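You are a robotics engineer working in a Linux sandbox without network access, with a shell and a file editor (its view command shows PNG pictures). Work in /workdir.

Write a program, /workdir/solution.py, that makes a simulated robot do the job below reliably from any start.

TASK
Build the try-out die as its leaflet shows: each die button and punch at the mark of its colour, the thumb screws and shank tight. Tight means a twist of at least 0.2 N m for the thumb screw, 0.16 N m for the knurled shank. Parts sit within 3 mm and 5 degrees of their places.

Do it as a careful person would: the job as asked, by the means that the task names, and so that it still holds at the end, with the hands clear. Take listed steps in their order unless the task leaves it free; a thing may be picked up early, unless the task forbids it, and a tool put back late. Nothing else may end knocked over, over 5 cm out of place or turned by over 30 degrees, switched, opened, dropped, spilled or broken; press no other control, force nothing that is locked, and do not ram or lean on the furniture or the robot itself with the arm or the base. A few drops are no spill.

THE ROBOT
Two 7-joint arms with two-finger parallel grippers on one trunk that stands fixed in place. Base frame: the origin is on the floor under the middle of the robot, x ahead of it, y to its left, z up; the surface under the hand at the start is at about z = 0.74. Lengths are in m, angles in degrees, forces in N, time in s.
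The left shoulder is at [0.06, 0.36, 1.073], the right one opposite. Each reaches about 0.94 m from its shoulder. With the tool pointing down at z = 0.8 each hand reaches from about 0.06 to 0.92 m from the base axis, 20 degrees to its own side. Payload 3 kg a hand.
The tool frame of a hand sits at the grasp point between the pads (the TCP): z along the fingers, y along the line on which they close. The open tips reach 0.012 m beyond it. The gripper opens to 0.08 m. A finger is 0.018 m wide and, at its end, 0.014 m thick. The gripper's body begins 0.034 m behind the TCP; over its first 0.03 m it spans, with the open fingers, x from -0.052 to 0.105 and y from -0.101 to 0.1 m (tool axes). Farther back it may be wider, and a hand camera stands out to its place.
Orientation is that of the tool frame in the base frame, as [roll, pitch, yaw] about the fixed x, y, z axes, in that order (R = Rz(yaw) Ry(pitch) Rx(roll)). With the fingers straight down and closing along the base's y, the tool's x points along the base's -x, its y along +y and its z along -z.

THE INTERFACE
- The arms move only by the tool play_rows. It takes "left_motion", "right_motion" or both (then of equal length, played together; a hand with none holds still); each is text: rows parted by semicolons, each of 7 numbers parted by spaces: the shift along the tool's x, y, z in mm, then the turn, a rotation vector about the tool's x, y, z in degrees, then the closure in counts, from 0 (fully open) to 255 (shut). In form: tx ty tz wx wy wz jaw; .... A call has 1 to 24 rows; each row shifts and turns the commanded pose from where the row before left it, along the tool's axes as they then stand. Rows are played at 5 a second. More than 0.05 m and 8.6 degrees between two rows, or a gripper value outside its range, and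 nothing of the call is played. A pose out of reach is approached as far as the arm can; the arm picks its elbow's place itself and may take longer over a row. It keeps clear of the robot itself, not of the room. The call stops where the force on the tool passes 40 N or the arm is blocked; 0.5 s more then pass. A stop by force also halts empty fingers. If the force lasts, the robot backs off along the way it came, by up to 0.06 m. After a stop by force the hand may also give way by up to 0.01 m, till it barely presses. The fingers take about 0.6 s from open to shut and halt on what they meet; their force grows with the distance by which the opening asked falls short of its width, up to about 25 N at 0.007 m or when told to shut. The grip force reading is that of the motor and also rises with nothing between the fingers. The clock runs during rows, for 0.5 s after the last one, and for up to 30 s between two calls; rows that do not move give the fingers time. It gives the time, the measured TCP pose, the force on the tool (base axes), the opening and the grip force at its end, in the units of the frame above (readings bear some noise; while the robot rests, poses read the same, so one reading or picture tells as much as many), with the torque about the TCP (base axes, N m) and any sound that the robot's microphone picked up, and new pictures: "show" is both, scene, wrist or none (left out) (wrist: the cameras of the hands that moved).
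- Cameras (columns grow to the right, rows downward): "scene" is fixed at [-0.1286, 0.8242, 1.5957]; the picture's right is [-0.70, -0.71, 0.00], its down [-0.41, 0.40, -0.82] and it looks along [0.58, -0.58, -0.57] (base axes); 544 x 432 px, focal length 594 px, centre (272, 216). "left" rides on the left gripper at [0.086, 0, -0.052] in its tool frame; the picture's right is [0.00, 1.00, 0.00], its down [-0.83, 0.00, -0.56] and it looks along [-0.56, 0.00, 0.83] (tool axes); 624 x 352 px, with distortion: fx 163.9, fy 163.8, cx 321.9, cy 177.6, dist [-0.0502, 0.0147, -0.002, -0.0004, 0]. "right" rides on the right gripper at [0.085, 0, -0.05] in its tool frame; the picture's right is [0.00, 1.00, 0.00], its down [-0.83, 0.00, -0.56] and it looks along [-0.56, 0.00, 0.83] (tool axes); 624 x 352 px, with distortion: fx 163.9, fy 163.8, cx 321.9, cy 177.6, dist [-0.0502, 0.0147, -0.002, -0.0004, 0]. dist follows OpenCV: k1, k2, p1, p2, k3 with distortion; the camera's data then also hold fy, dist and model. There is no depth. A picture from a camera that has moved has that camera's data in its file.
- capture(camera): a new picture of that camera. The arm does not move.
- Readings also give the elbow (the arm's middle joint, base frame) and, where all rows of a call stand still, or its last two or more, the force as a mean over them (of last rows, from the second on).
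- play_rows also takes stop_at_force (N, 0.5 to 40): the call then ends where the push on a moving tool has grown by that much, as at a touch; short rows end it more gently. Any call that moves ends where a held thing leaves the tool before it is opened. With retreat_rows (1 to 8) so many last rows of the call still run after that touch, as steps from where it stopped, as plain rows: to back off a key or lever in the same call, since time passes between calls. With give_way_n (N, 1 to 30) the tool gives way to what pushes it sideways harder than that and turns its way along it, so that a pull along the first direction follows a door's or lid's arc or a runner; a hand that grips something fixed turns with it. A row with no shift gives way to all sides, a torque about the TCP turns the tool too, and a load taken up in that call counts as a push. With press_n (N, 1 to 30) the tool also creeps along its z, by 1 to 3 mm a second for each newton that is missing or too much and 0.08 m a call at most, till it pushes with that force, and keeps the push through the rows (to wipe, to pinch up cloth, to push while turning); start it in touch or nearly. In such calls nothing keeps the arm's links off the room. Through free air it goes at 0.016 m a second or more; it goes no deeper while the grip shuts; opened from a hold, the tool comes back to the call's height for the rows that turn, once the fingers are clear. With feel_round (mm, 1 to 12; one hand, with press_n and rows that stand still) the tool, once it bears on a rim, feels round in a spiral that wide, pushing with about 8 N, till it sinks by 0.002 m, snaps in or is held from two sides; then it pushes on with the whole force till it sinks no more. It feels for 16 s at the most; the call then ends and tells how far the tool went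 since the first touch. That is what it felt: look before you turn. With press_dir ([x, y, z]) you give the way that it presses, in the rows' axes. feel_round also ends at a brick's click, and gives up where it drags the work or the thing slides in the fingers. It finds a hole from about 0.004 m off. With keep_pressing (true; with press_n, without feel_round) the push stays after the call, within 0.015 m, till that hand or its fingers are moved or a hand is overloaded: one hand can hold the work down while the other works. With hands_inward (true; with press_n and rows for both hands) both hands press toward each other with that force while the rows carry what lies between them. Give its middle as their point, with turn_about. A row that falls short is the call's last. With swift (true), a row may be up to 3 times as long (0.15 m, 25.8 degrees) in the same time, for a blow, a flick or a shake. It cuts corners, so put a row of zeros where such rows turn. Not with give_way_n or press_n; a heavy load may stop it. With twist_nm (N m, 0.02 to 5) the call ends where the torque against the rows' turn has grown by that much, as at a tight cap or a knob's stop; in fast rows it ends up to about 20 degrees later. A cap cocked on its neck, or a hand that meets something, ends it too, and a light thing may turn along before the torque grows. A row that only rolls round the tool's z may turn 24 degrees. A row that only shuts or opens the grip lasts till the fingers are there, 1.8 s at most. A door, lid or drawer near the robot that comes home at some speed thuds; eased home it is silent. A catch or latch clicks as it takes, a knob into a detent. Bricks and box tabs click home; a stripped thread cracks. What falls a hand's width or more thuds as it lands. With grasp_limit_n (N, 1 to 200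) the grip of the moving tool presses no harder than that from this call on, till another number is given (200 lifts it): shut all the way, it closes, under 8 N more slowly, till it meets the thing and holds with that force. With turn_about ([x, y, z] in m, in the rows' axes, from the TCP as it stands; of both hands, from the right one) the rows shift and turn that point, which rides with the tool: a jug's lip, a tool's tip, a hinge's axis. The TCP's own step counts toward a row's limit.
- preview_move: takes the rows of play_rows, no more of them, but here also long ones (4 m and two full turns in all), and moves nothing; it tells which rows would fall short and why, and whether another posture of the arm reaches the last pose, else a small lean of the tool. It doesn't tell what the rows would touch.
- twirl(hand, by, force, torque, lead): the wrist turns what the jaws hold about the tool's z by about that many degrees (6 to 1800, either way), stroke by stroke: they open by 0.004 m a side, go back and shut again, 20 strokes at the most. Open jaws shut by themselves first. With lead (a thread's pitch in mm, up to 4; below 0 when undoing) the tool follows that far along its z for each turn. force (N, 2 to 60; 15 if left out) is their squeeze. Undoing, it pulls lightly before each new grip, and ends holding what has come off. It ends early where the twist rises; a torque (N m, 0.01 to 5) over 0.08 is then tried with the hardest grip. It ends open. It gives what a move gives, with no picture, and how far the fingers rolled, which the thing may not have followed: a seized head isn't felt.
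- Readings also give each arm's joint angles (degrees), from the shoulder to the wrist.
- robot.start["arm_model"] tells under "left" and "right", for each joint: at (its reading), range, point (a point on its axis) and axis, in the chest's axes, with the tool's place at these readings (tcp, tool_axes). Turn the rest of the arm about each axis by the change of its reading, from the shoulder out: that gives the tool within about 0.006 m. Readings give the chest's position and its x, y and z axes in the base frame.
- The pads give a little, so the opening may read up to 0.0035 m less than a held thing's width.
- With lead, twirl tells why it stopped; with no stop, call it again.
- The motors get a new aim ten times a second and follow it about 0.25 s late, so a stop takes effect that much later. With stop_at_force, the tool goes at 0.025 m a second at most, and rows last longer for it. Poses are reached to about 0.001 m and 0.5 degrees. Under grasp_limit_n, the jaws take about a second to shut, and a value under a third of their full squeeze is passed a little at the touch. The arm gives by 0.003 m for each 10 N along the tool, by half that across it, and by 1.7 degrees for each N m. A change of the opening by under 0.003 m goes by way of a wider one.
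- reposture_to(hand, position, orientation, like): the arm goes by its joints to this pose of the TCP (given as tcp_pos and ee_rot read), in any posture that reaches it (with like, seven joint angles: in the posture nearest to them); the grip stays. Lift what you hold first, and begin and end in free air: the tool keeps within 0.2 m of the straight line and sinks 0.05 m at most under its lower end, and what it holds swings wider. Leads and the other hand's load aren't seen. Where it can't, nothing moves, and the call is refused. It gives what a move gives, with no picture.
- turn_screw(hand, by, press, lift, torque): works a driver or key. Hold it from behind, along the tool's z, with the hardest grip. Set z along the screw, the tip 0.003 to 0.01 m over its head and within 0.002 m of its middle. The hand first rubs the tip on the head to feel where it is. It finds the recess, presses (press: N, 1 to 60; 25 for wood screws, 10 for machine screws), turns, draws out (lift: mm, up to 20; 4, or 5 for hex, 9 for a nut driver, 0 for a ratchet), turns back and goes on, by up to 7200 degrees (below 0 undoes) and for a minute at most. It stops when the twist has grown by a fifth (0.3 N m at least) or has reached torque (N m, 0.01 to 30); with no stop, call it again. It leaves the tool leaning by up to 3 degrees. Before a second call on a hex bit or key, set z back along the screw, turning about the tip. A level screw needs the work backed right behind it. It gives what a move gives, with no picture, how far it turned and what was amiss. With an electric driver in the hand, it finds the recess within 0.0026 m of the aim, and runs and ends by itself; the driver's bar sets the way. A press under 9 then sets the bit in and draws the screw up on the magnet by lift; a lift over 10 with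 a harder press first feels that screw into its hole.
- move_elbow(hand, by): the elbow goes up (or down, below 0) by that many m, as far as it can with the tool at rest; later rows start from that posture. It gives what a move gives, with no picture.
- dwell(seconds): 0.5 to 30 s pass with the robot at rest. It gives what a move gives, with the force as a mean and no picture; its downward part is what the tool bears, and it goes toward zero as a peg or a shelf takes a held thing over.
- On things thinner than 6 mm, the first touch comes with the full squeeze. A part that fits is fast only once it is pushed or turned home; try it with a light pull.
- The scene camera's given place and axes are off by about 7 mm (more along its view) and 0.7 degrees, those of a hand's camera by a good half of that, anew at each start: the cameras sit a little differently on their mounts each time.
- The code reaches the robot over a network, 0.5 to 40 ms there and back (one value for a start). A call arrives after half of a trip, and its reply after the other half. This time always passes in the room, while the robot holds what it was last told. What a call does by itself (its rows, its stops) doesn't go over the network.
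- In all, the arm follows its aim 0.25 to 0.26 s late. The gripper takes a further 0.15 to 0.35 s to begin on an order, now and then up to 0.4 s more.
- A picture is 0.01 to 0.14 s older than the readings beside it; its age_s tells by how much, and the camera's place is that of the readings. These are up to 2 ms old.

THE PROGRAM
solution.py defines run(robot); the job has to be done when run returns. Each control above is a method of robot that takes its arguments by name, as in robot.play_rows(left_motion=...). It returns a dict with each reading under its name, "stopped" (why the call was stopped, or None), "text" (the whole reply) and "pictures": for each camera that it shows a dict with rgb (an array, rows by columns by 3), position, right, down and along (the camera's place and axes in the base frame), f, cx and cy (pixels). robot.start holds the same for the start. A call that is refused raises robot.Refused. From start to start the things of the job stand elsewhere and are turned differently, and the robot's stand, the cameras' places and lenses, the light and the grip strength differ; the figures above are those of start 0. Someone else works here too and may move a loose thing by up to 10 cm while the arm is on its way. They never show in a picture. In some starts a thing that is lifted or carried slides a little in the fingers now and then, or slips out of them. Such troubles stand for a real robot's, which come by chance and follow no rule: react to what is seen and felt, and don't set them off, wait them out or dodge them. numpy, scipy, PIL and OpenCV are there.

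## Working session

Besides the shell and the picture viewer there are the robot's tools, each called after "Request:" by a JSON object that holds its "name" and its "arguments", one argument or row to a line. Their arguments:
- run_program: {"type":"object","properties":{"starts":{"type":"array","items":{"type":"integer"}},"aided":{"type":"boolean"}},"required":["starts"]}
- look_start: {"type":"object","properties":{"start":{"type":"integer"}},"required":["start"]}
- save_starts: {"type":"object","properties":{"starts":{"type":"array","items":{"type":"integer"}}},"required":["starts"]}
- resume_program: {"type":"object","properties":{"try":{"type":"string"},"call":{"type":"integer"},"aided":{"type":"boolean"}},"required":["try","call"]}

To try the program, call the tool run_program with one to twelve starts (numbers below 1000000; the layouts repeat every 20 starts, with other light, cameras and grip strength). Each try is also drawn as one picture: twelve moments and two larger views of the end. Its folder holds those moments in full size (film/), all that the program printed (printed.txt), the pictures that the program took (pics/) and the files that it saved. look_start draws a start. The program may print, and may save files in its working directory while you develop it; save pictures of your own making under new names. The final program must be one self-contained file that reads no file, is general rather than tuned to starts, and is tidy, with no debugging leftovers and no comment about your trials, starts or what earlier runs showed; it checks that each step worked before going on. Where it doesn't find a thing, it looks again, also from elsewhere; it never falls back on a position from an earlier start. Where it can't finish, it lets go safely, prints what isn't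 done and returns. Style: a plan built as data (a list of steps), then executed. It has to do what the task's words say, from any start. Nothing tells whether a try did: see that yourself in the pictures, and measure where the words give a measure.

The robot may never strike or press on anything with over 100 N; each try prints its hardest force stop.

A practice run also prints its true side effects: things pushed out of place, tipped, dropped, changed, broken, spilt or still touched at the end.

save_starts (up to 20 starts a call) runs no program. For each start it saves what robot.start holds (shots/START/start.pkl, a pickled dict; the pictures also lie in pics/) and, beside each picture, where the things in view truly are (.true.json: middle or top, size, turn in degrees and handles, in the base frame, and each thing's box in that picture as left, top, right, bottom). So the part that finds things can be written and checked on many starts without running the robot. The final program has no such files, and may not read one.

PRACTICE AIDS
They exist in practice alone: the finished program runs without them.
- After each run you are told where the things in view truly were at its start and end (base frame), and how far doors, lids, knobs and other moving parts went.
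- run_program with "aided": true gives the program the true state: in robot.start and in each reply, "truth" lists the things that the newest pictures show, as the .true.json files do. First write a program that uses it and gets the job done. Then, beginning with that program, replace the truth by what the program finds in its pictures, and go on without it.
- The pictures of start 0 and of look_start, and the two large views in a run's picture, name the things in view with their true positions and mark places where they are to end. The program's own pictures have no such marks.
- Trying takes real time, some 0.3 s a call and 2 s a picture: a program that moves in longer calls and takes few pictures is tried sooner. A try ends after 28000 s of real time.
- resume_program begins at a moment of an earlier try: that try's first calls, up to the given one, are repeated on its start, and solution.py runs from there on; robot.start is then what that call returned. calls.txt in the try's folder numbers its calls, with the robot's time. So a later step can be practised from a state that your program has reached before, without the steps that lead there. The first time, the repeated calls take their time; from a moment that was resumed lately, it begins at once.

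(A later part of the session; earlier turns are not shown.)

```bash
cd /workdir && ls -la . src dev && wc -l src/* && cat src/10_geometry.py src/20_things.py
```

```text
.:
total 60
drwxr-xr-x  9 agent agent  4096 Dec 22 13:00 .
drwxr-xr-x 22 root  root   4096 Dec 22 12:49 ..
drwxr-xr-x  2 agent agent  4096 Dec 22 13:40 dev
drwxr-xr-x  2 agent agent  4096 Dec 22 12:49 pics
drwxr-xr-x 24 agent agent  4096 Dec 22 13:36 runs
drwxr-xr-x 22 agent agent  4096 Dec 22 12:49 shots
-rw-r--r--  1 agent agent 18427 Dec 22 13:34 solution.py
drwxr-xr-x  2 agent agent  4096 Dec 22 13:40 src
drwxr-xr-x  3 agent agent  4096 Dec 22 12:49 start0
drwxr-xr-x  2 agent agent  4096 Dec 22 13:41 view

dev:
total 152
drwxr-xr-x 2 agent agent 4096 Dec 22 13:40 .
drwxr-xr-x 9 agent agent 4096 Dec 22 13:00 ..
-rw-r--r-- 1 agent agent 2833 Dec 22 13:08 arm0.py
-rw-r--r-- 1 agent agent 2195 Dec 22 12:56 ba.py
-rw-r--r-- 1 agent agent 2156 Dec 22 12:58 ba2.py
-rw-r--r-- 1 agent agent 1165 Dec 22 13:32 c1.py
-rw-r--r-- 1 agent agent  496 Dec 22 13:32 c2.py
-rw-r--r-- 1 agent agent 1090 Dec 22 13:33 c3.py
-rw-r--r-- 1 agent agent  658 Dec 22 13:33 c4.py
-rw-r--r-- 1 agent agent 2383 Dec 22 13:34 d1.py
-rw-r--r-- 1 agent agent  930 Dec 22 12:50 e1.py
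-rw-r--r-- 1 agent agent 1178 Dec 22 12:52 e2.py
-rw-r--r-- 1 agent agent 1528 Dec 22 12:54 e3.py
-rw-r--r-- 1 agent agent 1160 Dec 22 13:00 e4.py
-rw-r--r-- 1 agent agent 1309 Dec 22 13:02 e5.py
-rw-r--r-- 1 agent agent  711 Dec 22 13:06 e6.py
-rw-r--r-- 1 agent agent  496 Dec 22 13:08 e7.py
-rw-r--r-- 1 agent agent 3447 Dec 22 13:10 e8.py
-rw-r--r-- 1 agent agent 3692 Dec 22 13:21 e9.py
-rw-r--r-- 1 agent agent 2104 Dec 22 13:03 exp_common.py
-rw-r--r-- 1 agent agent 2610 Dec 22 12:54 lib0.py
-rw-r--r-- 1 agent agent 1684 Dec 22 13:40 load.py
-rw-r--r-- 1 agent agent  683 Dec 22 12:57 m1.py
-rw-r--r-- 1 agent agent 1895 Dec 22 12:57 m2.py
-rw-r--r-- 1 agent agent  586 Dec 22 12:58 m3.py
-rw-r--r-- 1 agent agent 2272 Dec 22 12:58 m4.py
-rw-r--r-- 1 agent agent  509 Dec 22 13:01 m5.py
-rw-r--r-- 1 agent agent 8127 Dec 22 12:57 meas.py
-rw-r--r-- 1 agent agent  101 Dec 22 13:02 mk.sh
-rw-r--r-- 1 agent agent  750 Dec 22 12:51 mont.py
-rw-r--r-- 1 agent agent  933 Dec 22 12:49 summ.py
-rw-r--r-- 1 agent agent  313 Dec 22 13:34 t1.py
-rw-r--r-- 1 agent agent 1153 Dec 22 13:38 t2.py
-rw-r--r-- 1 agent agent 1096 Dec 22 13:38 t3.py
-rw-r--r-- 1 agent agent 1343 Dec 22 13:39 t4.py
-rw-r--r-- 1 agent agent 2094 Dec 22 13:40 t5.py
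-rw-r--r-- 1 agent agent 2441 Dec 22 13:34 v0.py

src:
total 48
drwxr-xr-x 2 agent agent  4096 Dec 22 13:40 .
drwxr-xr-x 9 agent agent  4096 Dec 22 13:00 ..
-rw-r--r-- 1 agent agent  9756 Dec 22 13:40 10_geometry.py
-rw-r--r-- 1 agent agent  4644 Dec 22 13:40 20_things.py
-rw-r--r-- 1 agent agent 12231 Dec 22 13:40 30_vision.py
-rw-r--r-- 1 agent agent  6091 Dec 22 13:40 40_arm.py
  226 src/10_geometry.py
   87 src/20_things.py
  238 src/30_vision.py
  115 src/40_arm.py
  666 total
import dataclasses
import functools
import itertools

import cv2
import numpy as np
from scipy import ndimage
from scipy.spatial.transform import Rotation

MM = 0.001
UP = np.array([0.0, 0.0, 1.0])


# ------------------------------------------------------------------ geometry

def frame(position=(0, 0, 0), axes=None):
    """A pose as a 4 x 4 matrix."""
    pose = np.eye(4)
    pose[:3, 3] = position
    if axes is not None:
        pose[:3, :3] = axes
    return pose


def turn(axis, degrees):
    """A pose that only turns, about "x", "y" or "z"."""
    i, j = {"x": (1, 2), "y": (2, 0), "z": (0, 1)}[axis]
    cos, sin = np.cos(np.radians(degrees)), np.sin(np.radians(degrees))
    pose = np.eye(4)
    pose[i, i], pose[i, j], pose[j, i], pose[j, j] = cos, -sin, sin, cos
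    return pose


def inverse(pose):
    return frame(-pose[:3, :3].T @ pose[:3, 3], pose[:3, :3].T)


def apply(pose, points):
    """The points as the pose carries them; with a stack of poses, one set of points for each."""
    shift = pose[:3, 3] if pose.ndim == 2 else pose[:, None, :3, 3]
    return np.asarray(points) @ np.swapaxes(pose[..., :3, :3], -1, -2) + shift


def shifted(pose, by):
    return frame(pose[:3, 3] + by, pose[:3, :3])


def nudged(pose, step):
    """The pose shifted by step[:3] and turned in place by step[3:], both in base axes."""
    return frame(pose[:3, 3] + step[:3], cv2.Rodrigues(np.asarray(step[3:], float))[0] @ pose[:3, :3])


def step_between(start, end):
    """The step for which nudged(start, step) is end."""
    rotation = Rotation.from_matrix(end[:3, :3] @ start[:3, :3].T)
    return np.r_[end[:3, 3] - start[:3, 3], rotation.as_rotvec()]


def norm(vectors):
    return np.sqrt(np.sum(np.square(vectors), axis=-1))


def unit(vectors):
    return vectors / np.maximum(norm(vectors), 1e-12)[..., None]


def heading(vector):
    return np.degrees(np.arctan2(vector[1], vector[0]))


def angle_between(a, b):
    return np.degrees(np.arccos(np.clip(unit(a) @ unit(b), -1, 1)))


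def wrapped(degrees, period=360):
    return (degrees + period / 2) % period - period / 2


def spread(low, high, spacing):
    """The middles of the equal pieces, each about `spacing` long, into which a span is cut."""
    count = max(1, round((high - low) / spacing))
    return low + (np.arange(count) + 0.5) / count * (high - low)


def line_samples(a, b, spacing):
    """Points inside a segment, each with its direction."""
    along = np.subtract(b, a)
    return [(*(a + unit(along) * run), *unit(along)) for run in spread(0, norm(along), spacing)]


def circle_samples(x, y, z, radius):
    """Points on a level circle, each with its tangent."""
    a = np.arange(20) * np.pi / 10
    return np.c_[x + radius * np.cos(a), y + radius * np.sin(a), z + 0 * a, -np.sin(a), np.cos(a), 0 * a]


def box_distance(gaps):
    """The signed distance of a point that is this far outside each of a few crossed slabs."""
    return np.sqrt(sum(np.maximum(gap, 0) ** 2 for gap in gaps)) + np.minimum(functools.reduce(np.maximum, gaps), 0)


class Shape:
    """A rigid body of boxes and upright cylinders, with upright holes and flat marks. Given in mm.

    boxes and marks: (x0, x1, y0, y1, z0, z1); rounds and holes: (x, y, z0, z1, radius).
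    """

    def __init__(self, boxes=(), rounds=(), holes=(), marks=(), spacing=3.0):
        self.boxes, self.marks = np.reshape(boxes, (-1, 3, 2)) * MM, np.reshape(marks, (-1, 3, 2)) * MM
        self.rounds, self.holes = np.reshape(rounds, (-1, 5)) * MM, np.reshape(holes, (-1, 5)) * MM
        self.spacing = spacing * MM
        edges = [circle_samples(x, y, z, r) for x, y, z0, z1, r in (*self.rounds, *self.holes) for z in (z0, z1)]
        for box in (*self.boxes, *self.marks):
            for a, b in itertools.combinations(sorted(set(itertools.product(*box))), 2):
                if np.count_nonzero(np.subtract(a, b)) == 1:
                    edges.append(line_samples(a, b, self.spacing))
        self.edges = np.vstack(edges)
        corners = [corner for box in self.boxes for corner in itertools.product(*box)]
        self.hull = np.vstack([self.edges[:, :3], np.reshape(corners, (-1, 3))])
        self.low, self.high = self.hull.min(0), self.hull.max(0)
        self.middle, self.size = (self.low + self.high) / 2, self.high - self.low
        self.reach = norm(self.hull - self.middle).max()

    def skin(self):
        """Points spread evenly over the outside, and the normal at each."""
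        samples = []
        for box, axis, side in itertools.product(self.boxes, range(3), range(2)):
            spans = [[box[k, side]] if k == axis else spread(*box[k], self.spacing) for k in range(3)]
            samples += [(*point, *np.eye(3)[axis] * (2 * side - 1)) for point in itertools.product(*spans)]
        for x, y, z0, z1, radius in self.rounds:
            rings = [(radius, z, 1, 0) for z in spread(z0, z1, self.spacing)]
            rings += [(r, z, 0, up) for r in spread(0, radius, self.spacing) for z, up in ((z0, -1), (z1, 1))]
            samples += [(x + r * np.cos(a), y + r * np.sin(a), z, out * np.cos(a), out * np.sin(a), up)
                        for r, z, out, up in rings for a in spread(0, 2 * np.pi, self.spacing / r) + z / MM]
        points, normals = np.hsplit(np.array(samples), 2)
        outside = (self.distance(points + normals * MM / 10) > 0) & (self.distance(points - normals * MM / 10) < 0)
        return points[outside], normals[outside]

    def hit(self, eye, rays, grow=0.0):
        """At which multiple of each ray from the eye the body is first met (inf: never). Holes count as filled."""
        rays = np.ascontiguousarray(rays.T) + 1e-12

        def slab(axis, low, high):
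            a, b = (low - grow - eye[axis]) / rays[axis], (high + grow - eye[axis]) / rays[axis]
            return np.minimum(a, b), np.maximum(a, b)

        def tube(x, y, radius):
            off, flat = eye[:2] - (x, y), rays[0] ** 2 + rays[1] ** 2
            nearest = -(off @ rays[:2]) / flat
            half = np.sqrt(np.maximum(nearest ** 2 - (off @ off - (radius + grow) ** 2) / flat, 0))
            return nearest - half, nearest + half

        first = np.full(rays.shape[1], np.inf)
        for spans in itertools.chain(([slab(axis, *box[axis]) for axis in range(3)] for box in self.boxes),
                                     ([tube(x, y, r), slab(2, z0, z1)] for x, y, z0, z1, r in self.rounds)):
            enter = functools.reduce(np.maximum, [span[0] for span in spans])
            leave = functools.reduce(np.minimum, [span[1] for span in spans])
            first = np.where((enter < leave) & (leave > 0), np.minimum(first, enter), first)
        return first

    def distance(self, points, limit=np.inf):
        """The distance of each point from the body, below 0 inside, up to a limit."""
        points = np.ascontiguousarray(np.moveaxis(points, -1, 0))
        low, high = points.reshape(3, -1).min(1) - limit, points.reshape(3, -1).max(1) + limit

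        def from_rounds(rounds):
            for x, y, z0, z1, r in rounds:
                if low[0] < x + r and x - r < high[0] and low[1] < y + r and y - r < high[1] and low[2] < z1:
                    yield box_distance([np.hypot(points[0] - x, points[1] - y) - r,
                                        np.maximum(z0 - points[2], points[2] - z1)])

        boxes = [box_distance([np.maximum(a - along, along - b) for along, (a, b) in zip(points, box)])
                 for box in self.boxes[np.all((self.boxes[..., 1] > low) & (self.boxes[..., 0] < high), 1)]]
        nearest = functools.reduce(np.minimum, [*boxes, *from_rounds(self.rounds)], np.full(points.shape[1:], limit))
        for hole in from_rounds(self.holes + np.array([0, 0, -MM, 3 * MM, 0])):
            nearest = np.maximum(nearest, -hole)
        return nearest

    def outline(self, eye):
        """The edge points, with tangents, that an eye at this place can see."""
        samples = [self.edges]
        for x, y, z0, z1, radius in self.rounds:
            off = eye[:2] - (x, y)
            if norm(off) > 1.5 * radius:
                for side in (-1, 1):
                    a = np.arctan2(off[1], off[0]) + side * np.arccos(radius / norm(off))
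                    foot = (x + radius * np.cos(a), y + radius * np.sin(a))
                    samples.append(line_samples((*foot, z0), (*foot, z1), self.spacing))
        samples = np.vstack(samples)
        return samples[self.hit(eye, samples[:, :3] - eye, -0.05 * MM) > 1]


class Body:
    """A kind of thing at a pose in the base frame."""

    def __init__(self, kind, pose):
        self.kind, self.shape, self.pose = kind, kind.shape, pose

    @property
    def middle(self):
        return apply(self.pose, self.shape.middle)

    @property
    def hull(self):
        return apply(self.pose, self.shape.hull)

    @property
    def tilt(self):
        return angle_between(self.pose[:3, 2], UP)

    def hit(self, eye, rays, grow=0.0):
        """How far each ray of length 1 runs from the eye to the body (inf: it misses)."""
        first = np.full(len(rays), np.inf, np.float32)
        to_middle = (self.middle - eye).astype(rays.dtype)
        near = to_middle @ to_middle - (rays @ to_middle) ** 2 < (self.shape.reach + 2 * grow) ** 2
        if near.any():
            first[near] = self.shape.hit(apply(inverse(self.pose), eye), rays[near] @ self.pose[:3, :3], grow)
        return first

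    def distance(self, points, limit=np.inf):
        return self.shape.distance(apply(inverse(self.pose), points), limit)

    def outline(self, eye):
        samples = self.shape.outline(apply(inverse(self.pose), eye))
        return apply(self.pose, samples[:, :3]), samples[:, 3:] @ self.pose[:3, :3].T


# ------------------------------------------------------------------ the things of the job

SLATE, GREEN, BLUE, GOLD, ORANGE, RED, BLACK, SILVER = range(8)


@dataclasses.dataclass(frozen=True, eq=False)
class Kind:
    """A kind of thing. A part stands on z = 0 the way up that it is fitted."""

    name: str
    colour: int
    shape: Shape
    band: tuple = ()          # between which heights (mm) the fingers hold it
    ends_alike: bool = False  # it may be fitted either way up
    stands: bool = True       # it stands safely on a flat place

    @property
    def is_round(self):
        return not len(self.shape.boxes)


def button(name, colour, bore):
    shape = Shape(rounds=[(0, 0, 0, 20, 8)], holes=[(0, 0, 0, 20, bore)], spacing=2.5)
    return Kind(f"{name} die button", colour, shape, (0, 20), ends_alike=True)


def punch(name, colour, tip):
    shape = Shape(rounds=[(0, 0, 0, 14, tip), (0, 0, 14, 51, 5.5), (0, 0, 51, 59, 7.5)], spacing=2.5)
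    return Kind(f"{name} punch", colour, shape, (51, 59), stands=False)


BUTTONS = button("gold", GOLD, 2.8), button("black", BLACK, 4), button("silver", SILVER, 5)
PUNCHES = punch("gold", GOLD, 2.5), punch("black", BLACK, 3.5), punch("silver", SILVER, 4.5)
COLLAR = Kind("brass collar", GOLD, Shape(rounds=[(0, 0, 0, 16, 12)], holes=[(0, 0, 0, 16, 7)]), (0, 16), True)
SPRING = Kind("die spring", RED, Shape(rounds=[(0, 0, 0, 30, 10.8)], holes=[(0, 0, 0, 30, 7)]), (0, 30), True)
SCREW = Kind("thumb screw", SILVER, Shape(rounds=[(0, 0, 0, 24, 3), (0, 0, 24, 32, 6.5), (0, 0, 32, 42, 12.5)],
                                          spacing=2.5), (32, 42), stands=False)
SHANK = Kind("knurled shank", BLACK, Shape(rounds=[(0, 0, 0, 40, 12.5)], holes=[(0, 0, 0, 12, 5)]), (0, 40))

STATIONS, POSTS, SCREW_HOLES = (-25, 0, 25), (-76, 76), (-48, 48)
SHOE = Kind("die shoe", BLUE, Shape(
    boxes=[(-100, 100, -40, 40, 0, 22)], rounds=[(x, 0, 22, 103, 6) for x in POSTS],
    holes=[(x, 0, 14, 22, 8.9) for x in STATIONS], marks=[(x - 6, x + 6, -33, -27, 22, 22) for x in STATIONS],
    spacing=5))
GUIDE_PLATE = Kind("guide plate", SILVER, Shape(
    boxes=[(-90, 90, -20, 20, 0, 10)], holes=[(x, 0, 0, 10, r) for x, r in zip(POSTS + STATIONS, (7, 7, 3.9, 4.9, 5.9))],
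    marks=[(x - 6, x + 6, -18, -12, 10, 10) for x in STATIONS[:2]], spacing=5), (0, 10))
PUNCH_PLATE = Kind("punch plate", BLACK, Shape(
    boxes=[(-90, 90, -20, 20, 0, 12)],
    holes=[(x, 0, 0, 12, 7) for x in POSTS + STATIONS] + [(x, 0, 0, 12, 4.3) for x in SCREW_HOLES], spacing=5), (0, 12))
TOP_PLATE = Kind("top plate", ORANGE, Shape(
    boxes=[(-62, 62, -20, 20, 0, 16)], rounds=[(0, 0, 16, 26, 4)],
    holes=[(x, 0, 0, 9, 9) for x in STATIONS] + [(x, 0, 0, 16, 4.1) for x in SCREW_HOLES], spacing=5), (0, 16))

BENCH_Z = 0.74
BENCH = Kind("bench", SLATE, Shape(boxes=[(-210, 210, -620, 620, -30, 0)], spacing=25))
BENCH_IN_VIEW = Kind("bench", SLATE, Shape(
    boxes=[(-210, 10, -620, 620, -1, 0), (10, 210, -620, -400, -1, 0), (10, 210, 400, 620, -1, 0)], spacing=20))
WALLS = Kind("walls and shelf", SILVER, Shape(
    boxes=[(225, 400, -800, 900, -300, 900), (-800, 400, -800, -632, -300, 900), (115, 225, -380, 290, 310, 480)],
    spacing=200))
LEAFLET = Kind("leaflet", SILVER, Shape(boxes=[(0, 1, -210, 210, 0, 297)], spacing=10))
LEAFLET_STAND = Kind("leaflet", SILVER, Shape(boxes=[(0, 190, -210, 210, 0, 297)], spacing=10))
LEAFLET_ON_BENCH = frame((0.02, 0, 0)) @ turn("y", 32)
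TRAY = Kind("parts tray", GREEN, Shape(
    boxes=[(-100, 100, -120, 120, 0, 12), (63, 87, -35, 115, 47, 65), (63, 87, -35, -27, 12, 47),
           (63, 87, 107, 115, 12, 47), (-40, 40, -102, -78, 12, 38)],
    rounds=[(x, y, 12, 18, 3) for x, y in ((0, 95), (0, 36), (0, -26), (-72, -93), (-72, -45), (-72, 50), (-72, 95))],
    holes=[(75, y, 47, 65, 6.6) for y in (-10, 40, 90)] + [(x, -90, 13, 38, 3.9) for x in (-24, 24)], spacing=7))
BOARD = Kind("plate board", GREEN, Shape(
    boxes=[(-110, 110, -80, 80, 0, 12), (-100, 100, -40, -30, 12, 22), (-100, 100, 30, 40, 12, 22)], spacing=7))

DOWN = turn("y", 180)
OPEN = 80 * MM
PALM = Kind("hand", SILVER, Shape(
    boxes=[(-23, 23, -103, 103, -60, -34), (-32, 32, -103, 103, -100, -60), (-52, -23, -17, 17, -83, -46),
           (72, 110, -14, 14, -84, -49), (30, 80, -8, 8, -100, -66)], rounds=[(0, 0, -270, -100, 48)], spacing=8))


@functools.lru_cache(maxsize=None)
def fingers(opening_mm):
    half = opening_mm / 2
    return Kind("fingers", BLACK, Shape(
        boxes=[(-9, 9, half, half + 14, -7, 12), (-11, 11, half + 6, half + 25, -34, -7),
               (-9, 9, -half - 14, -half, -7, 12), (-11, 11, -half - 25, -half - 6, -34, -7)]))
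```

```bash
cd /workdir && cat src/30_vision.py src/40_arm.py
```

```text
# ------------------------------------------------------------------ pictures

def colours_in(rgb):
    red, green, blue = np.moveaxis(np.log(cv2.GaussianBlur(rgb, (0, 0), 0.7) + 6), -1, 0)
    tint = red - green + 1j * (blue - green + 0.02)
    hue, strength = np.degrees(np.angle(tint)) % 360, np.abs(tint)
    warm = (hue > 255) | (hue < 40)
    vivid = warm & (strength > 0.25)
    dark = rgb.max(-1) < 62
    label = np.select(
        [vivid & (hue > 255) & (hue < 298), vivid & (hue > 255) & (hue < 335), vivid, (hue < 150) & (strength > 0.27),
         dark & (strength < 0.13), (strength < 0.07) | warm, hue > 185],
        [GOLD, ORANGE, RED, BLUE, BLACK, SILVER, GREEN], SLATE)
    return (label.ravel() == np.arange(8)[:, None]).astype(np.float16)


class Camera:
    """A hand camera: its lens, and where it sits on the tool."""

    def __init__(self, picture, tool):
        self.focal, self.centre = np.array([picture["f"], picture["fy"]]), np.array([picture["cx"], picture["cy"]])
        self.distortion = np.array(picture["dist"], float)
        axes = Rotation.from_matrix(np.transpose([picture[key] for key in ("right", "down", "along")])).as_matrix()
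        self.mount = inverse(tool) @ frame(picture["position"], axes)
        self.rows, self.columns = picture["rgb"].shape[:2]
        pixels = np.indices((self.rows, self.columns))[::-1].reshape(2, -1).T
        flat = cv2.undistortPoints(((pixels - self.centre) / self.focal)[:, None], np.eye(3), self.distortion)[:, 0]
        self.rays = unit(np.c_[flat, np.ones(len(flat))]).astype(np.float32)

    def project(self, points):
        """The pixel (column, row) of each point in the camera's frame."""
        depth = np.maximum(points[..., 2], MM)
        x, y = np.clip(points[..., 0] / depth, -3, 3), np.clip(points[..., 1] / depth, -3, 3)
        k1, k2, p1, p2, k3 = self.distortion
        r2 = x * x + y * y
        radial = 1 + r2 * (k1 + r2 * (k2 + r2 * k3)) + 2 * p1 * y + 2 * p2 * x
        return np.stack([x * radial + p2 * r2, y * radial + p1 * r2], -1) * self.focal + self.centre


class View:
    """One picture of a hand camera. Its colours are balanced on the white body of the hand."""

    def __init__(self, picture, camera, tool, opening):
        self.camera, self.tool = camera, tool
        self.fingers = Body(fingers(round(opening / MM)), tool)
        rgb = picture["rgb"].astype(np.float32)
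        white = np.median(rgb[-14:, camera.columns // 3:-camera.columns // 3] + 1, axis=(0, 1))
        self.rgb = rgb * (120 / np.median(rgb + 1) * white.mean() / white)
        self.light = (self.rgb / 120) ** 2.2

    def colours(self):
        return colours_in(self.rgb)

    @property
    def pose(self):
        return self.tool @ self.camera.mount

    @property
    def eye(self):
        return self.pose[:3, 3]

    def project(self, points):
        return self.camera.project(apply(inverse(self.pose), points))

    def frames(self, pixels):
        """Which of these pixels lie inside the picture."""
        columns, rows = pixels[..., 0], pixels[..., 1]
        return (columns > 20) & (columns < self.camera.columns - 20) & (rows > 3) & (rows < self.camera.rows - 3)

    def behind_hand(self, rays):
        """How far each ray runs till it meets the camera's own hand (inf: it passes)."""
        return np.where(rays @ self.tool[:3, 2] < 0.33, 0, self.fingers.hit(self.eye, rays, 1.5 * MM))

    def light_at(self, pixels):
        return cv2.remap(self.light, pixels.astype(np.float32), None, cv2.INTER_CUBIC)


class Backdrop:
    """A view with the known bodies drawn into it: whatever differs from them is something new in front."""

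    def __init__(self, view, bodies):
        self.view, self.eye = view, view.eye
        self.rays = view.camera.rays @ view.pose[:3, :3].T.astype(np.float32)
        self.depth = view.behind_hand(self.rays)
        self.colour = np.full(len(self.rays), SILVER, np.uint8)
        self.maps = {}
        for body in bodies:
            self.add(body)

    def add(self, body):
        depth = body.hit(self.eye, self.rays, 1.5 * MM if body.kind.band else 0)
        nearer = depth < self.depth
        self.depth[nearer], self.colour[nearer] = depth[nearer], body.kind.colour
        self.maps = {}

    def evidence(self, points, colour):
        """For each point: whether it is in sight, and how its pixel speaks for (1) or against (-1) that colour."""
        if colour not in self.maps:
            wanted = self.view.colours[colour].astype(np.float32)
            known = np.take_along_axis(self.view.colours, self.colour[None], 0)[0]
            self.maps[colour] = np.where(self.colour == colour, 0.3 * (wanted - 1), 1.3 * wanted - 0.7 * known - 0.3)
        pixels = self.view.project(points)
        seen = self.view.frames(pixels)
        index = ((pixels[..., 1] + 0.5).astype(int) * self.view.camera.columns + (pixels[..., 0] + 0.5).astype(int)) * seen
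        seen &= norm(points - self.eye) < self.depth[index] + 3 * MM
        return seen & (self.colour[index] != colour), self.maps[colour][index] * seen


# ------------------------------------------------------------------ fitting shapes to pictures

def freedom(x=0.0, y=0.0, z=0.0, roll=0.0, pitch=0.0, yaw=0.0, axes=np.eye(3)):
    """The steps by which a pose may be off: mm along and degrees about the given axes, one to a row."""
    return np.r_[x * MM, y * MM, z * MM, np.radians([roll, pitch, yaw])][:, None] * np.kron(np.eye(2), axes.T)


MOUNT_FREEDOM = freedom(4, 4, 10, 0.7, 0.7, 0.7)


def match_edges(view, body, others, span):
    """The body's edge points in a view, their normals, how far along them an edge is seen, and how clearly."""
    eye = view.eye
    points, tangents = body.outline(eye)
    rays, ranges = unit(points - eye), norm(points - eye)
    seen = view.frames(view.project(points)) & (view.behind_hand(rays) > ranges)
    for other in others:
        if other is not body and seen.any():
            seen &= other.hit(eye, rays) > ranges - 2 * MM
    if not seen.any():
        return np.zeros((0, 3)), np.zeros((0, 2)), np.zeros(0), np.zeros(0)
    points, pixels = points[seen], view.project(points[seen])
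    normals = unit(view.project(points + tangents[seen] * MM / 10) - pixels)[:, ::-1] * (-1, 1)
    offsets = np.arange(-span - 1, span + 1.1, 0.5)
    light = view.light_at(pixels[:, None] + offsets[:, None] * normals[:, None])
    slope = norm(light[:, 2:] - light[:, :-2])
    before, here, after = slope[:, :-2], slope[:, 1:-1], slope[:, 2:]
    contrast = here / (norm(light[:, 2:-2]) + 0.15) * ((here > before) & (here >= after))
    best = np.arange(len(points)), np.argmax(contrast * np.exp(-(offsets[2:-2] / span) ** 2), 1)
    shift = 0.25 * (before - after)[best] / np.minimum((before - 2 * here + after)[best], -1e-9)
    clarity = contrast[best] ** 2 / (contrast[best] ** 2 + 0.08 ** 2)
    return points, normals, offsets[2:-2][best[1]] + np.clip(shift, -0.25, 0.25), clarity


def align(groups, views, others, spans, cameras=()):
    """Moves each group of bodies, and the mounts of the given cameras, till the edges lie on those in the views.

    groups: pairs of (bodies that move as one, their freedom). spans: how many pixels are searched in each round.
    """
    freedoms = [free for _, free in groups] + [MOUNT_FREEDOM] * len(cameras)
    others = [*others, *(body for bodies, _ in groups for body in bodies)]
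    total = np.zeros(6 * len(freedoms))
    for span in spans:
        normal, pull = np.eye(len(total)), -total
        for view, (index, (bodies, free)) in itertools.product(views, enumerate(groups)):
            for body in bodies:
                points, normals, offsets, clarity = match_edges(view, body, others, span)
                moved = view.project(points[:, None] + np.eye(3) * 1e-5) - view.project(points)[:, None]
                slope = np.einsum("nij,nj->ni", moved, normals) / 1e-5
                effect = np.zeros((len(points), len(freedoms), 6))
                effect[:, index] = np.c_[slope, np.cross(points - bodies[0].pose[:3, 3], slope)] @ free.T
                if view.camera in cameras:
                    slope, local = slope @ view.pose[:3, :3], apply(inverse(view.pose), points)
                    column = len(groups) + cameras.index(view.camera)
                    effect[:, column] = -np.c_[slope, np.cross(local, slope)] @ MOUNT_FREEDOM.T
                effect = effect.reshape(len(points), len(total))
                weight = clarity / (1 + (offsets / (0.3 * span)) ** 2) / max(span / 1.5, 1) ** 2
                normal, pull = normal + effect.T @ (effect * weight[:, None]), pull + effect.T @ (weight * offsets)
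        change = np.linalg.solve(normal, pull)
        total += change
        steps = [part @ free for part, free in zip(change.reshape(-1, 6), freedoms)]
        for (bodies, _), step in zip(groups, steps):
            motion = nudged(bodies[0].pose, step) @ inverse(bodies[0].pose)
            for body in bodies:
                body.pose = motion @ body.pose
        for camera, step in zip(cameras, steps[len(groups):]):
            camera.mount = camera.mount @ nudged(np.eye(4), step)


def coverage(kind, poses, backdrops):
    """For each pose: the area that shows the kind's colour less the area that does not, and the area in sight."""
    points, normals = kind.shape.skin
    every = 1 + len(points) // 700
    points, normals = apply(poses, points[::every]), normals[::every] @ np.swapaxes(poses[:, :3, :3], 1, 2)
    score, whole = 0, 0
    for backdrop in backdrops:
        to_eye = unit(backdrop.eye - points)
        area = np.maximum(np.einsum("psk,psk->ps", to_eye, normals), 0)
        if kind.colour == SILVER:
            # Polished steel looks grey only where it mirrors the room above.
            area *= np.clip(0.6 + 1.5 * (2 * area * normals[..., 2] - to_eye[..., 2]), 0.05, 1)
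        seen, value = backdrop.evidence(points, kind.colour)
        score, whole = score + np.sum(area * value, 1), whole + np.sum(area * seen, 1)
    patch = every * kind.shape.spacing ** 2 / len(backdrops)
    return score * patch, whole * patch


def sightings(colour, backdrops, grid, blur):
    """The places of a grid where the views agree on something new of that colour, the plainest first."""
    votes, voters = 0, 0.3
    for backdrop in backdrops:
        seen, value = backdrop.evidence(grid, colour)
        weight = np.minimum(0.25 / norm(grid - backdrop.eye), 1) ** 2
        votes, voters = votes + weight * value, voters + weight * seen
    share = ndimage.gaussian_filter(np.maximum(votes / voters, 0), blur)
    peaks = (share == ndimage.maximum_filter(share, np.round(4 * np.array(blur) + 1).astype(int))) & (share > 0.08)
    return grid[peaks][np.argsort(-share[peaks])]


def best_pose(kind, seeds, free, backdrops, support, rounds=12):
    """Improves the likeliest of these poses by random trials. Gives the best one, with its score."""
    shape, dice = kind.shape, np.random.default_rng(0)

    def rate(poses):
        score = coverage(kind, poses, backdrops)[0]
        if support:
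            points = apply(poses, shape.hull[::3])
            gap = np.min([body.distance(points, 20 * MM) for body in support], axis=(0, 2))
            score -= np.maximum(np.abs(gap) - MM, 0) * shape.reach
        return score

    scores = rate(seeds)
    order = np.argsort(-scores)[:6]
    poses, scores = seeds[order], scores[order]
    for size in np.geomspace(1, 0.08, rounds):
        steps = dice.normal(size=(len(poses) * 12, 6)) @ free * size
        tried = np.repeat(poses, 12, 0)
        middles = apply(tried, [shape.middle])[:, 0] + steps[:, :3]
        tried[:, :3, :3] = Rotation.from_rotvec(steps[:, 3:]).as_matrix() @ tried[:, :3, :3]
        tried[:, :3, 3] = middles - tried[:, :3, :3] @ shape.middle
        rated = rate(tried).reshape(-1, 12)
        better = rated.max(1) > scores
        poses[better] = tried.reshape(-1, 12, 4, 4)[better, rated.argmax(1)[better]]
        scores = np.maximum(scores, rated.max(1))
        if size < 0.5:
            poses[scores.argmin()], scores[scores.argmin()] = poses[scores.argmax()], scores.max()
    return poses[scores.argmax()], scores.max()


# ------------------------------------------------------------------ the arms

class Trouble(Exception):
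    """Something did not go as it should; the step may be tried again."""


class Linkage:
    """The joints of one arm."""

    def __init__(self, model, chest):
        self.zero = np.array(model["at"])
        self.low, self.high = np.transpose(model["range"])
        self.pivots = apply(chest, model["point"])
        self.axes = unit(np.array(model["axis"])) @ chest[:3, :3].T
        self.tool = chest @ frame(model["tcp"], Rotation.from_matrix(np.transpose(model["tool_axes"])).as_matrix())
        self.shoulder = self.pivots[0]

    def forward(self, joints):
        """For each row of joint angles: the tool's pose, and the pivots and axes of the joints."""
        motion, pivots, axes = np.tile(np.eye(4), (len(joints), 1, 1)), [], []
        for pivot, axis, angles in zip(self.pivots, self.axes, np.radians(joints - self.zero).T):
            pivots.append(motion[:, :3, :3] @ pivot + motion[:, :3, 3])
            axes.append(motion[:, :3, :3] @ axis)
            motion[:, :3, :3] = motion[:, :3, :3] @ Rotation.from_rotvec(np.outer(angles, axis)).as_matrix()
            motion[:, :3, 3] = pivots[-1] - motion[:, :3, :3] @ pivot
        return motion @ self.tool, np.stack(pivots, 1), np.stack(axes, 1)

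    def solve(self, poses):
        """For each tool pose: joint angles with the elbow up, and by how many degrees they are within limits."""
        poses = np.array(poses)
        joints = np.tile(self.zero, (len(poses), 1))
        for round_ in range(28):
            now, pivots, axes = self.forward(joints)
            along = now[:, :3, 2]
            twist = np.arctan2(np.sum(now[:, :3, 1] * poses[:, :3, 0] - now[:, :3, 0] * poses[:, :3, 1], 1),
                               np.sum(now[:, :3, :2] * poses[:, :3, :2], (1, 2)))
            error = np.c_[4 * (poses - now)[:, :3, 3], np.cross(along, poses[:, :3, 2]) + along * twist[:, None]]
            effect = np.concatenate([4 * np.cross(axes, now[:, None, :3, 3] - pivots), axes], 2)
            ease = np.radians(-joints) * [0, 0, 0.5, 0, 0.1, 0, 0] * (round_ < 20)
            ease[:, 6] = twist * np.sum(along * axes[:, 6], 1)
            error -= np.einsum("njk,nj->nk", effect, ease)
            push = np.linalg.solve(effect.transpose(0, 2, 1) @ effect + 0.004 * np.eye(6), error[..., None])
            step = (effect @ push)[..., 0]
            joints = joints + np.degrees(ease + step / np.maximum(1, norm(step) / 0.35)[:, None])
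        middle = (self.low + self.high) / 2
        joints = middle + wrapped(joints - middle)
        slack = np.minimum(np.minimum(joints - self.low, self.high - joints).min(1), np.abs(joints[:, 3]) - 38)
        return joints, np.where(norm(error) < 0.01, slack, -90)


class Arm:
    """One arm: what it last read, where it is told to be, and its moves."""

    def __init__(self, robot, name):
        start = robot.start
        self.robot, self.name = robot, name
        self.linkage = Linkage(start["arm_model"][name], frame(start["chest position"], np.transpose(start["chest axes"])))
        self.read(start)
        self.aim, self.opening = self.pose, OPEN
        self.camera = Camera(start["pictures"][name], self.pose)
        self.first_view = View(start["pictures"][name], self.camera, self.pose, self.width)

    def read(self, reply):
        def reading(key):
            return np.array(reply[f"{self.name}_{key}"])

        self.pose = frame(reading("tcp_pos"), Rotation.from_euler("xyz", reading("ee_rot"), degrees=True).as_matrix())
        self.force, self.torque = reading("wrist_force"), reading("wrist_torque")
        self.width, self.joints = float(reading("grip_width")), reading("joint angles")
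        self.stopped = reply["stopped"]
        return reply

    def play(self, poses, **options):
        """Goes through these poses, one to a row, till a call is stopped."""
        jaw = round(255 * (1 - self.opening / OPEN))
        for first in range(0, len(poses), 24):
            rows = []
            for pose in poses[first:first + 24]:
                step, self.aim = step_between(np.eye(4), inverse(self.aim) @ pose), pose
                rows.append(" ".join(f"{value:.3f}" for value in (*step[:3] / MM, *np.degrees(step[3:]))) + f" {jaw}")
            self.read(self.robot.play_rows(**{f"{self.name}_motion": ";".join(rows)}, **options))
            if self.stopped or "press_n" in options or "give_way_n" in options:
                self.aim = self.pose
                return

    def move(self, *targets, pace=0.04, **options):
        """Goes along straight lines through these poses, by at most `pace` metres in a row."""
        knots = [self.aim, *targets]
        steps = [step_between(a, b) for a, b in zip(knots, targets)]
        marks = np.cumsum([0] + [max(norm(step[:3]) / pace, np.degrees(norm(step[3:])) / 8, 1e-6) for step in steps])
        speeds = np.ones(int(np.ceil(marks[-1])))
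        if len(speeds) > 1:
            speeds = np.r_[0.4, speeds[1:], 0.6, 0.2]
        stops = np.interp(np.cumsum(speeds) / speeds.sum() * marks[-1], marks, range(len(knots)))[:-1]
        self.play([nudged(knots[int(at)], steps[int(at)] * (at % 1)) for at in stops] + [targets[-1]], **options)

    def swing(self, start, end):
        """Poses on the straight line between two poses, turned the way round that the wrist can go."""
        ends = self.linkage.solve([start, end])[0]
        if start is self.aim:
            ends[0] = self.joints
        shares = np.linspace(0, 1, 8)[1:-1, None]
        tools = self.linkage.forward(ends[0] + shares * (ends[1] - ends[0]))[0]
        places = start[:3, 3] + shares * (end - start)[:3, 3]
        return [frame(place, tool[:3, :3]) for place, tool in zip(places, tools)] + [end]

    def grip(self, opening):
        self.opening = opening
        self.play([self.aim])

    def look(self):
        self.read(self.robot.dwell(seconds=0.5))
        return View(self.robot.capture(camera=self.name)["pictures"][self.name], self.camera, self.pose, self.width)
```

```bash
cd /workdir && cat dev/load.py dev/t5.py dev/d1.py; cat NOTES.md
```

```text
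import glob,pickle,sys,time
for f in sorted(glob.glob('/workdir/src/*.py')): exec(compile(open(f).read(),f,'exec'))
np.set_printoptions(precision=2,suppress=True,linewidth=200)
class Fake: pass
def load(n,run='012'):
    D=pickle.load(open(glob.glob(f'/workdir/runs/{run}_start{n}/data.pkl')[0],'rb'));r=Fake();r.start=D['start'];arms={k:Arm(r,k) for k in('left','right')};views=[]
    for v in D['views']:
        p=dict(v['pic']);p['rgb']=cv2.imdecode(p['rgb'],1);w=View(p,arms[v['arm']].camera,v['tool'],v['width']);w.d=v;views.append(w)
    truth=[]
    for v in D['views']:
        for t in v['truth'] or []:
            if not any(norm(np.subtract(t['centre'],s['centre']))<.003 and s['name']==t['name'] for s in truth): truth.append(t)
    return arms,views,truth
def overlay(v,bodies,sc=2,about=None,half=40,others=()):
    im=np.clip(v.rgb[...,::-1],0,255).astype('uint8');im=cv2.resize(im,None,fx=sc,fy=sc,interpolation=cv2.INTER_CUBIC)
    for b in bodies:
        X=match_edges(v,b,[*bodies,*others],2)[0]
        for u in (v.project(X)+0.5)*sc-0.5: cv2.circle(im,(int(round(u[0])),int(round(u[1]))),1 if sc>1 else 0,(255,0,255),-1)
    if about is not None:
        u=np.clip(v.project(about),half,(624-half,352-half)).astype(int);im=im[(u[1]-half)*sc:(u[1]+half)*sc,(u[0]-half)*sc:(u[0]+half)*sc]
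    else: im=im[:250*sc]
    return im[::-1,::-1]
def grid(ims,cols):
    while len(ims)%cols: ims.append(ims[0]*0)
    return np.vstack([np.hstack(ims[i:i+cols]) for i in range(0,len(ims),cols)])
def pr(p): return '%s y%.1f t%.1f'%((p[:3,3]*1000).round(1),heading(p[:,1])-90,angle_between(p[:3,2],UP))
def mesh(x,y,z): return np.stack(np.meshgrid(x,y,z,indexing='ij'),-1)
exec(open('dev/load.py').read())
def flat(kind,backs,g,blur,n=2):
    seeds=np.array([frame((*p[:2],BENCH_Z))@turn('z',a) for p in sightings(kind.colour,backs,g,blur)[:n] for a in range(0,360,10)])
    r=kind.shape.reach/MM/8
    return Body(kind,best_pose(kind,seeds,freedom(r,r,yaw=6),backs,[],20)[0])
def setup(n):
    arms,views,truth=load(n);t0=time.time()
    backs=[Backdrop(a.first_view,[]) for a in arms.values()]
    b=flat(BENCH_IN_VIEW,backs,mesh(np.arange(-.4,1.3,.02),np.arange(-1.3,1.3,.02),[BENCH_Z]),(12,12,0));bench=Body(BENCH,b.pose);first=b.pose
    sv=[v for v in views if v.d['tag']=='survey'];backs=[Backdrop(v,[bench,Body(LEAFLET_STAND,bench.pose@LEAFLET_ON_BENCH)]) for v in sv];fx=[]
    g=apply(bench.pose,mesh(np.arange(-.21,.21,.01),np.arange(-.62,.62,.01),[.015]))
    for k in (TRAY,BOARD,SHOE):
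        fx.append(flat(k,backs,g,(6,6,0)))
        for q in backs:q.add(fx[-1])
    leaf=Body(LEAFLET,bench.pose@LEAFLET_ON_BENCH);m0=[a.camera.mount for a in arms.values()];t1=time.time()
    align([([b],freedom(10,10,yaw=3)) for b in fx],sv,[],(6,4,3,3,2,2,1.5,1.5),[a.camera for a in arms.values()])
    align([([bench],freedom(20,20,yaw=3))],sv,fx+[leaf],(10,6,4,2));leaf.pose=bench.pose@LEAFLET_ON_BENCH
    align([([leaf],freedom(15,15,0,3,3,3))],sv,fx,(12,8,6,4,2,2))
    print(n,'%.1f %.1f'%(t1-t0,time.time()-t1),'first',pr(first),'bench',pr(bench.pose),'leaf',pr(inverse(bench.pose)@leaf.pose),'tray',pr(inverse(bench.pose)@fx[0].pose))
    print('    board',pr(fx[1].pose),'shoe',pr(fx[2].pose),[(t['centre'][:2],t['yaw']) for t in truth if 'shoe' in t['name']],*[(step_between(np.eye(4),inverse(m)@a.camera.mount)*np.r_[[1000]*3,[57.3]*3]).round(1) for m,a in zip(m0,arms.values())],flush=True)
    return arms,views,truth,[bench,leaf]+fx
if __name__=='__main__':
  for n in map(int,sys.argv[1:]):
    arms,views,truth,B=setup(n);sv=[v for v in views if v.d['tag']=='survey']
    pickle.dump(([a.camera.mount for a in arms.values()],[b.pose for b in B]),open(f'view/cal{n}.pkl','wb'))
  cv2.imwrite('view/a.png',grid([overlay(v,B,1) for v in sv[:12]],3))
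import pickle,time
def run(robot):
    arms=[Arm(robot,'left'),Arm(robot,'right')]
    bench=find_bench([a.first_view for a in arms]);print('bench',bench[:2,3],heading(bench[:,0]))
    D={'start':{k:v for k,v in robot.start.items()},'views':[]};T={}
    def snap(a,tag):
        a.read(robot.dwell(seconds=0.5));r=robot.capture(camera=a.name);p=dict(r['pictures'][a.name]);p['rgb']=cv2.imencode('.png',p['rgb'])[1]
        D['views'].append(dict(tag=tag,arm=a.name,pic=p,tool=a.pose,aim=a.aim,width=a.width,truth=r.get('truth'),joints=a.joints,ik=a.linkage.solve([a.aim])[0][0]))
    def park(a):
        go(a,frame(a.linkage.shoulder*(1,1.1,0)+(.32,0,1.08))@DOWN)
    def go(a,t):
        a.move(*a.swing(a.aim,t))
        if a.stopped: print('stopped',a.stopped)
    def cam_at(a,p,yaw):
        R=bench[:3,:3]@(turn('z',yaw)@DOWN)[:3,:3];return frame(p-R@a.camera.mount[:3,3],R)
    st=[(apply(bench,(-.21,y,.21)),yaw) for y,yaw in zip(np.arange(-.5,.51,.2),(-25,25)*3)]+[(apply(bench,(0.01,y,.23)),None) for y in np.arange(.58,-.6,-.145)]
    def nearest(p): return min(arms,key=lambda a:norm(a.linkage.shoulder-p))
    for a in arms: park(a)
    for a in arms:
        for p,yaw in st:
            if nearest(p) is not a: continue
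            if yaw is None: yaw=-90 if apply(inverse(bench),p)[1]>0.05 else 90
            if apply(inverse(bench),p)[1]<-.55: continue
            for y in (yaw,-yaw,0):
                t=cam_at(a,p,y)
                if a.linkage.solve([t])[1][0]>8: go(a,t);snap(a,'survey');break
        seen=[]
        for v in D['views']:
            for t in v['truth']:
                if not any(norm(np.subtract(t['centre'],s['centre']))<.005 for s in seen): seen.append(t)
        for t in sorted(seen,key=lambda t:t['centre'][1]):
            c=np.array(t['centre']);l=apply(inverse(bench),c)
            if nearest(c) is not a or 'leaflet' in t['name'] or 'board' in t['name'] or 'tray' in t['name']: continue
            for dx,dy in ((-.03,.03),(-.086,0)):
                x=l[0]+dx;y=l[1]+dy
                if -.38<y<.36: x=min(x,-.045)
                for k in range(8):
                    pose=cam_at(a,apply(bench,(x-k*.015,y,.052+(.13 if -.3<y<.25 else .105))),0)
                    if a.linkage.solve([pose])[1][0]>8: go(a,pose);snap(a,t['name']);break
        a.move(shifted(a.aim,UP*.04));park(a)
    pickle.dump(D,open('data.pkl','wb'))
```

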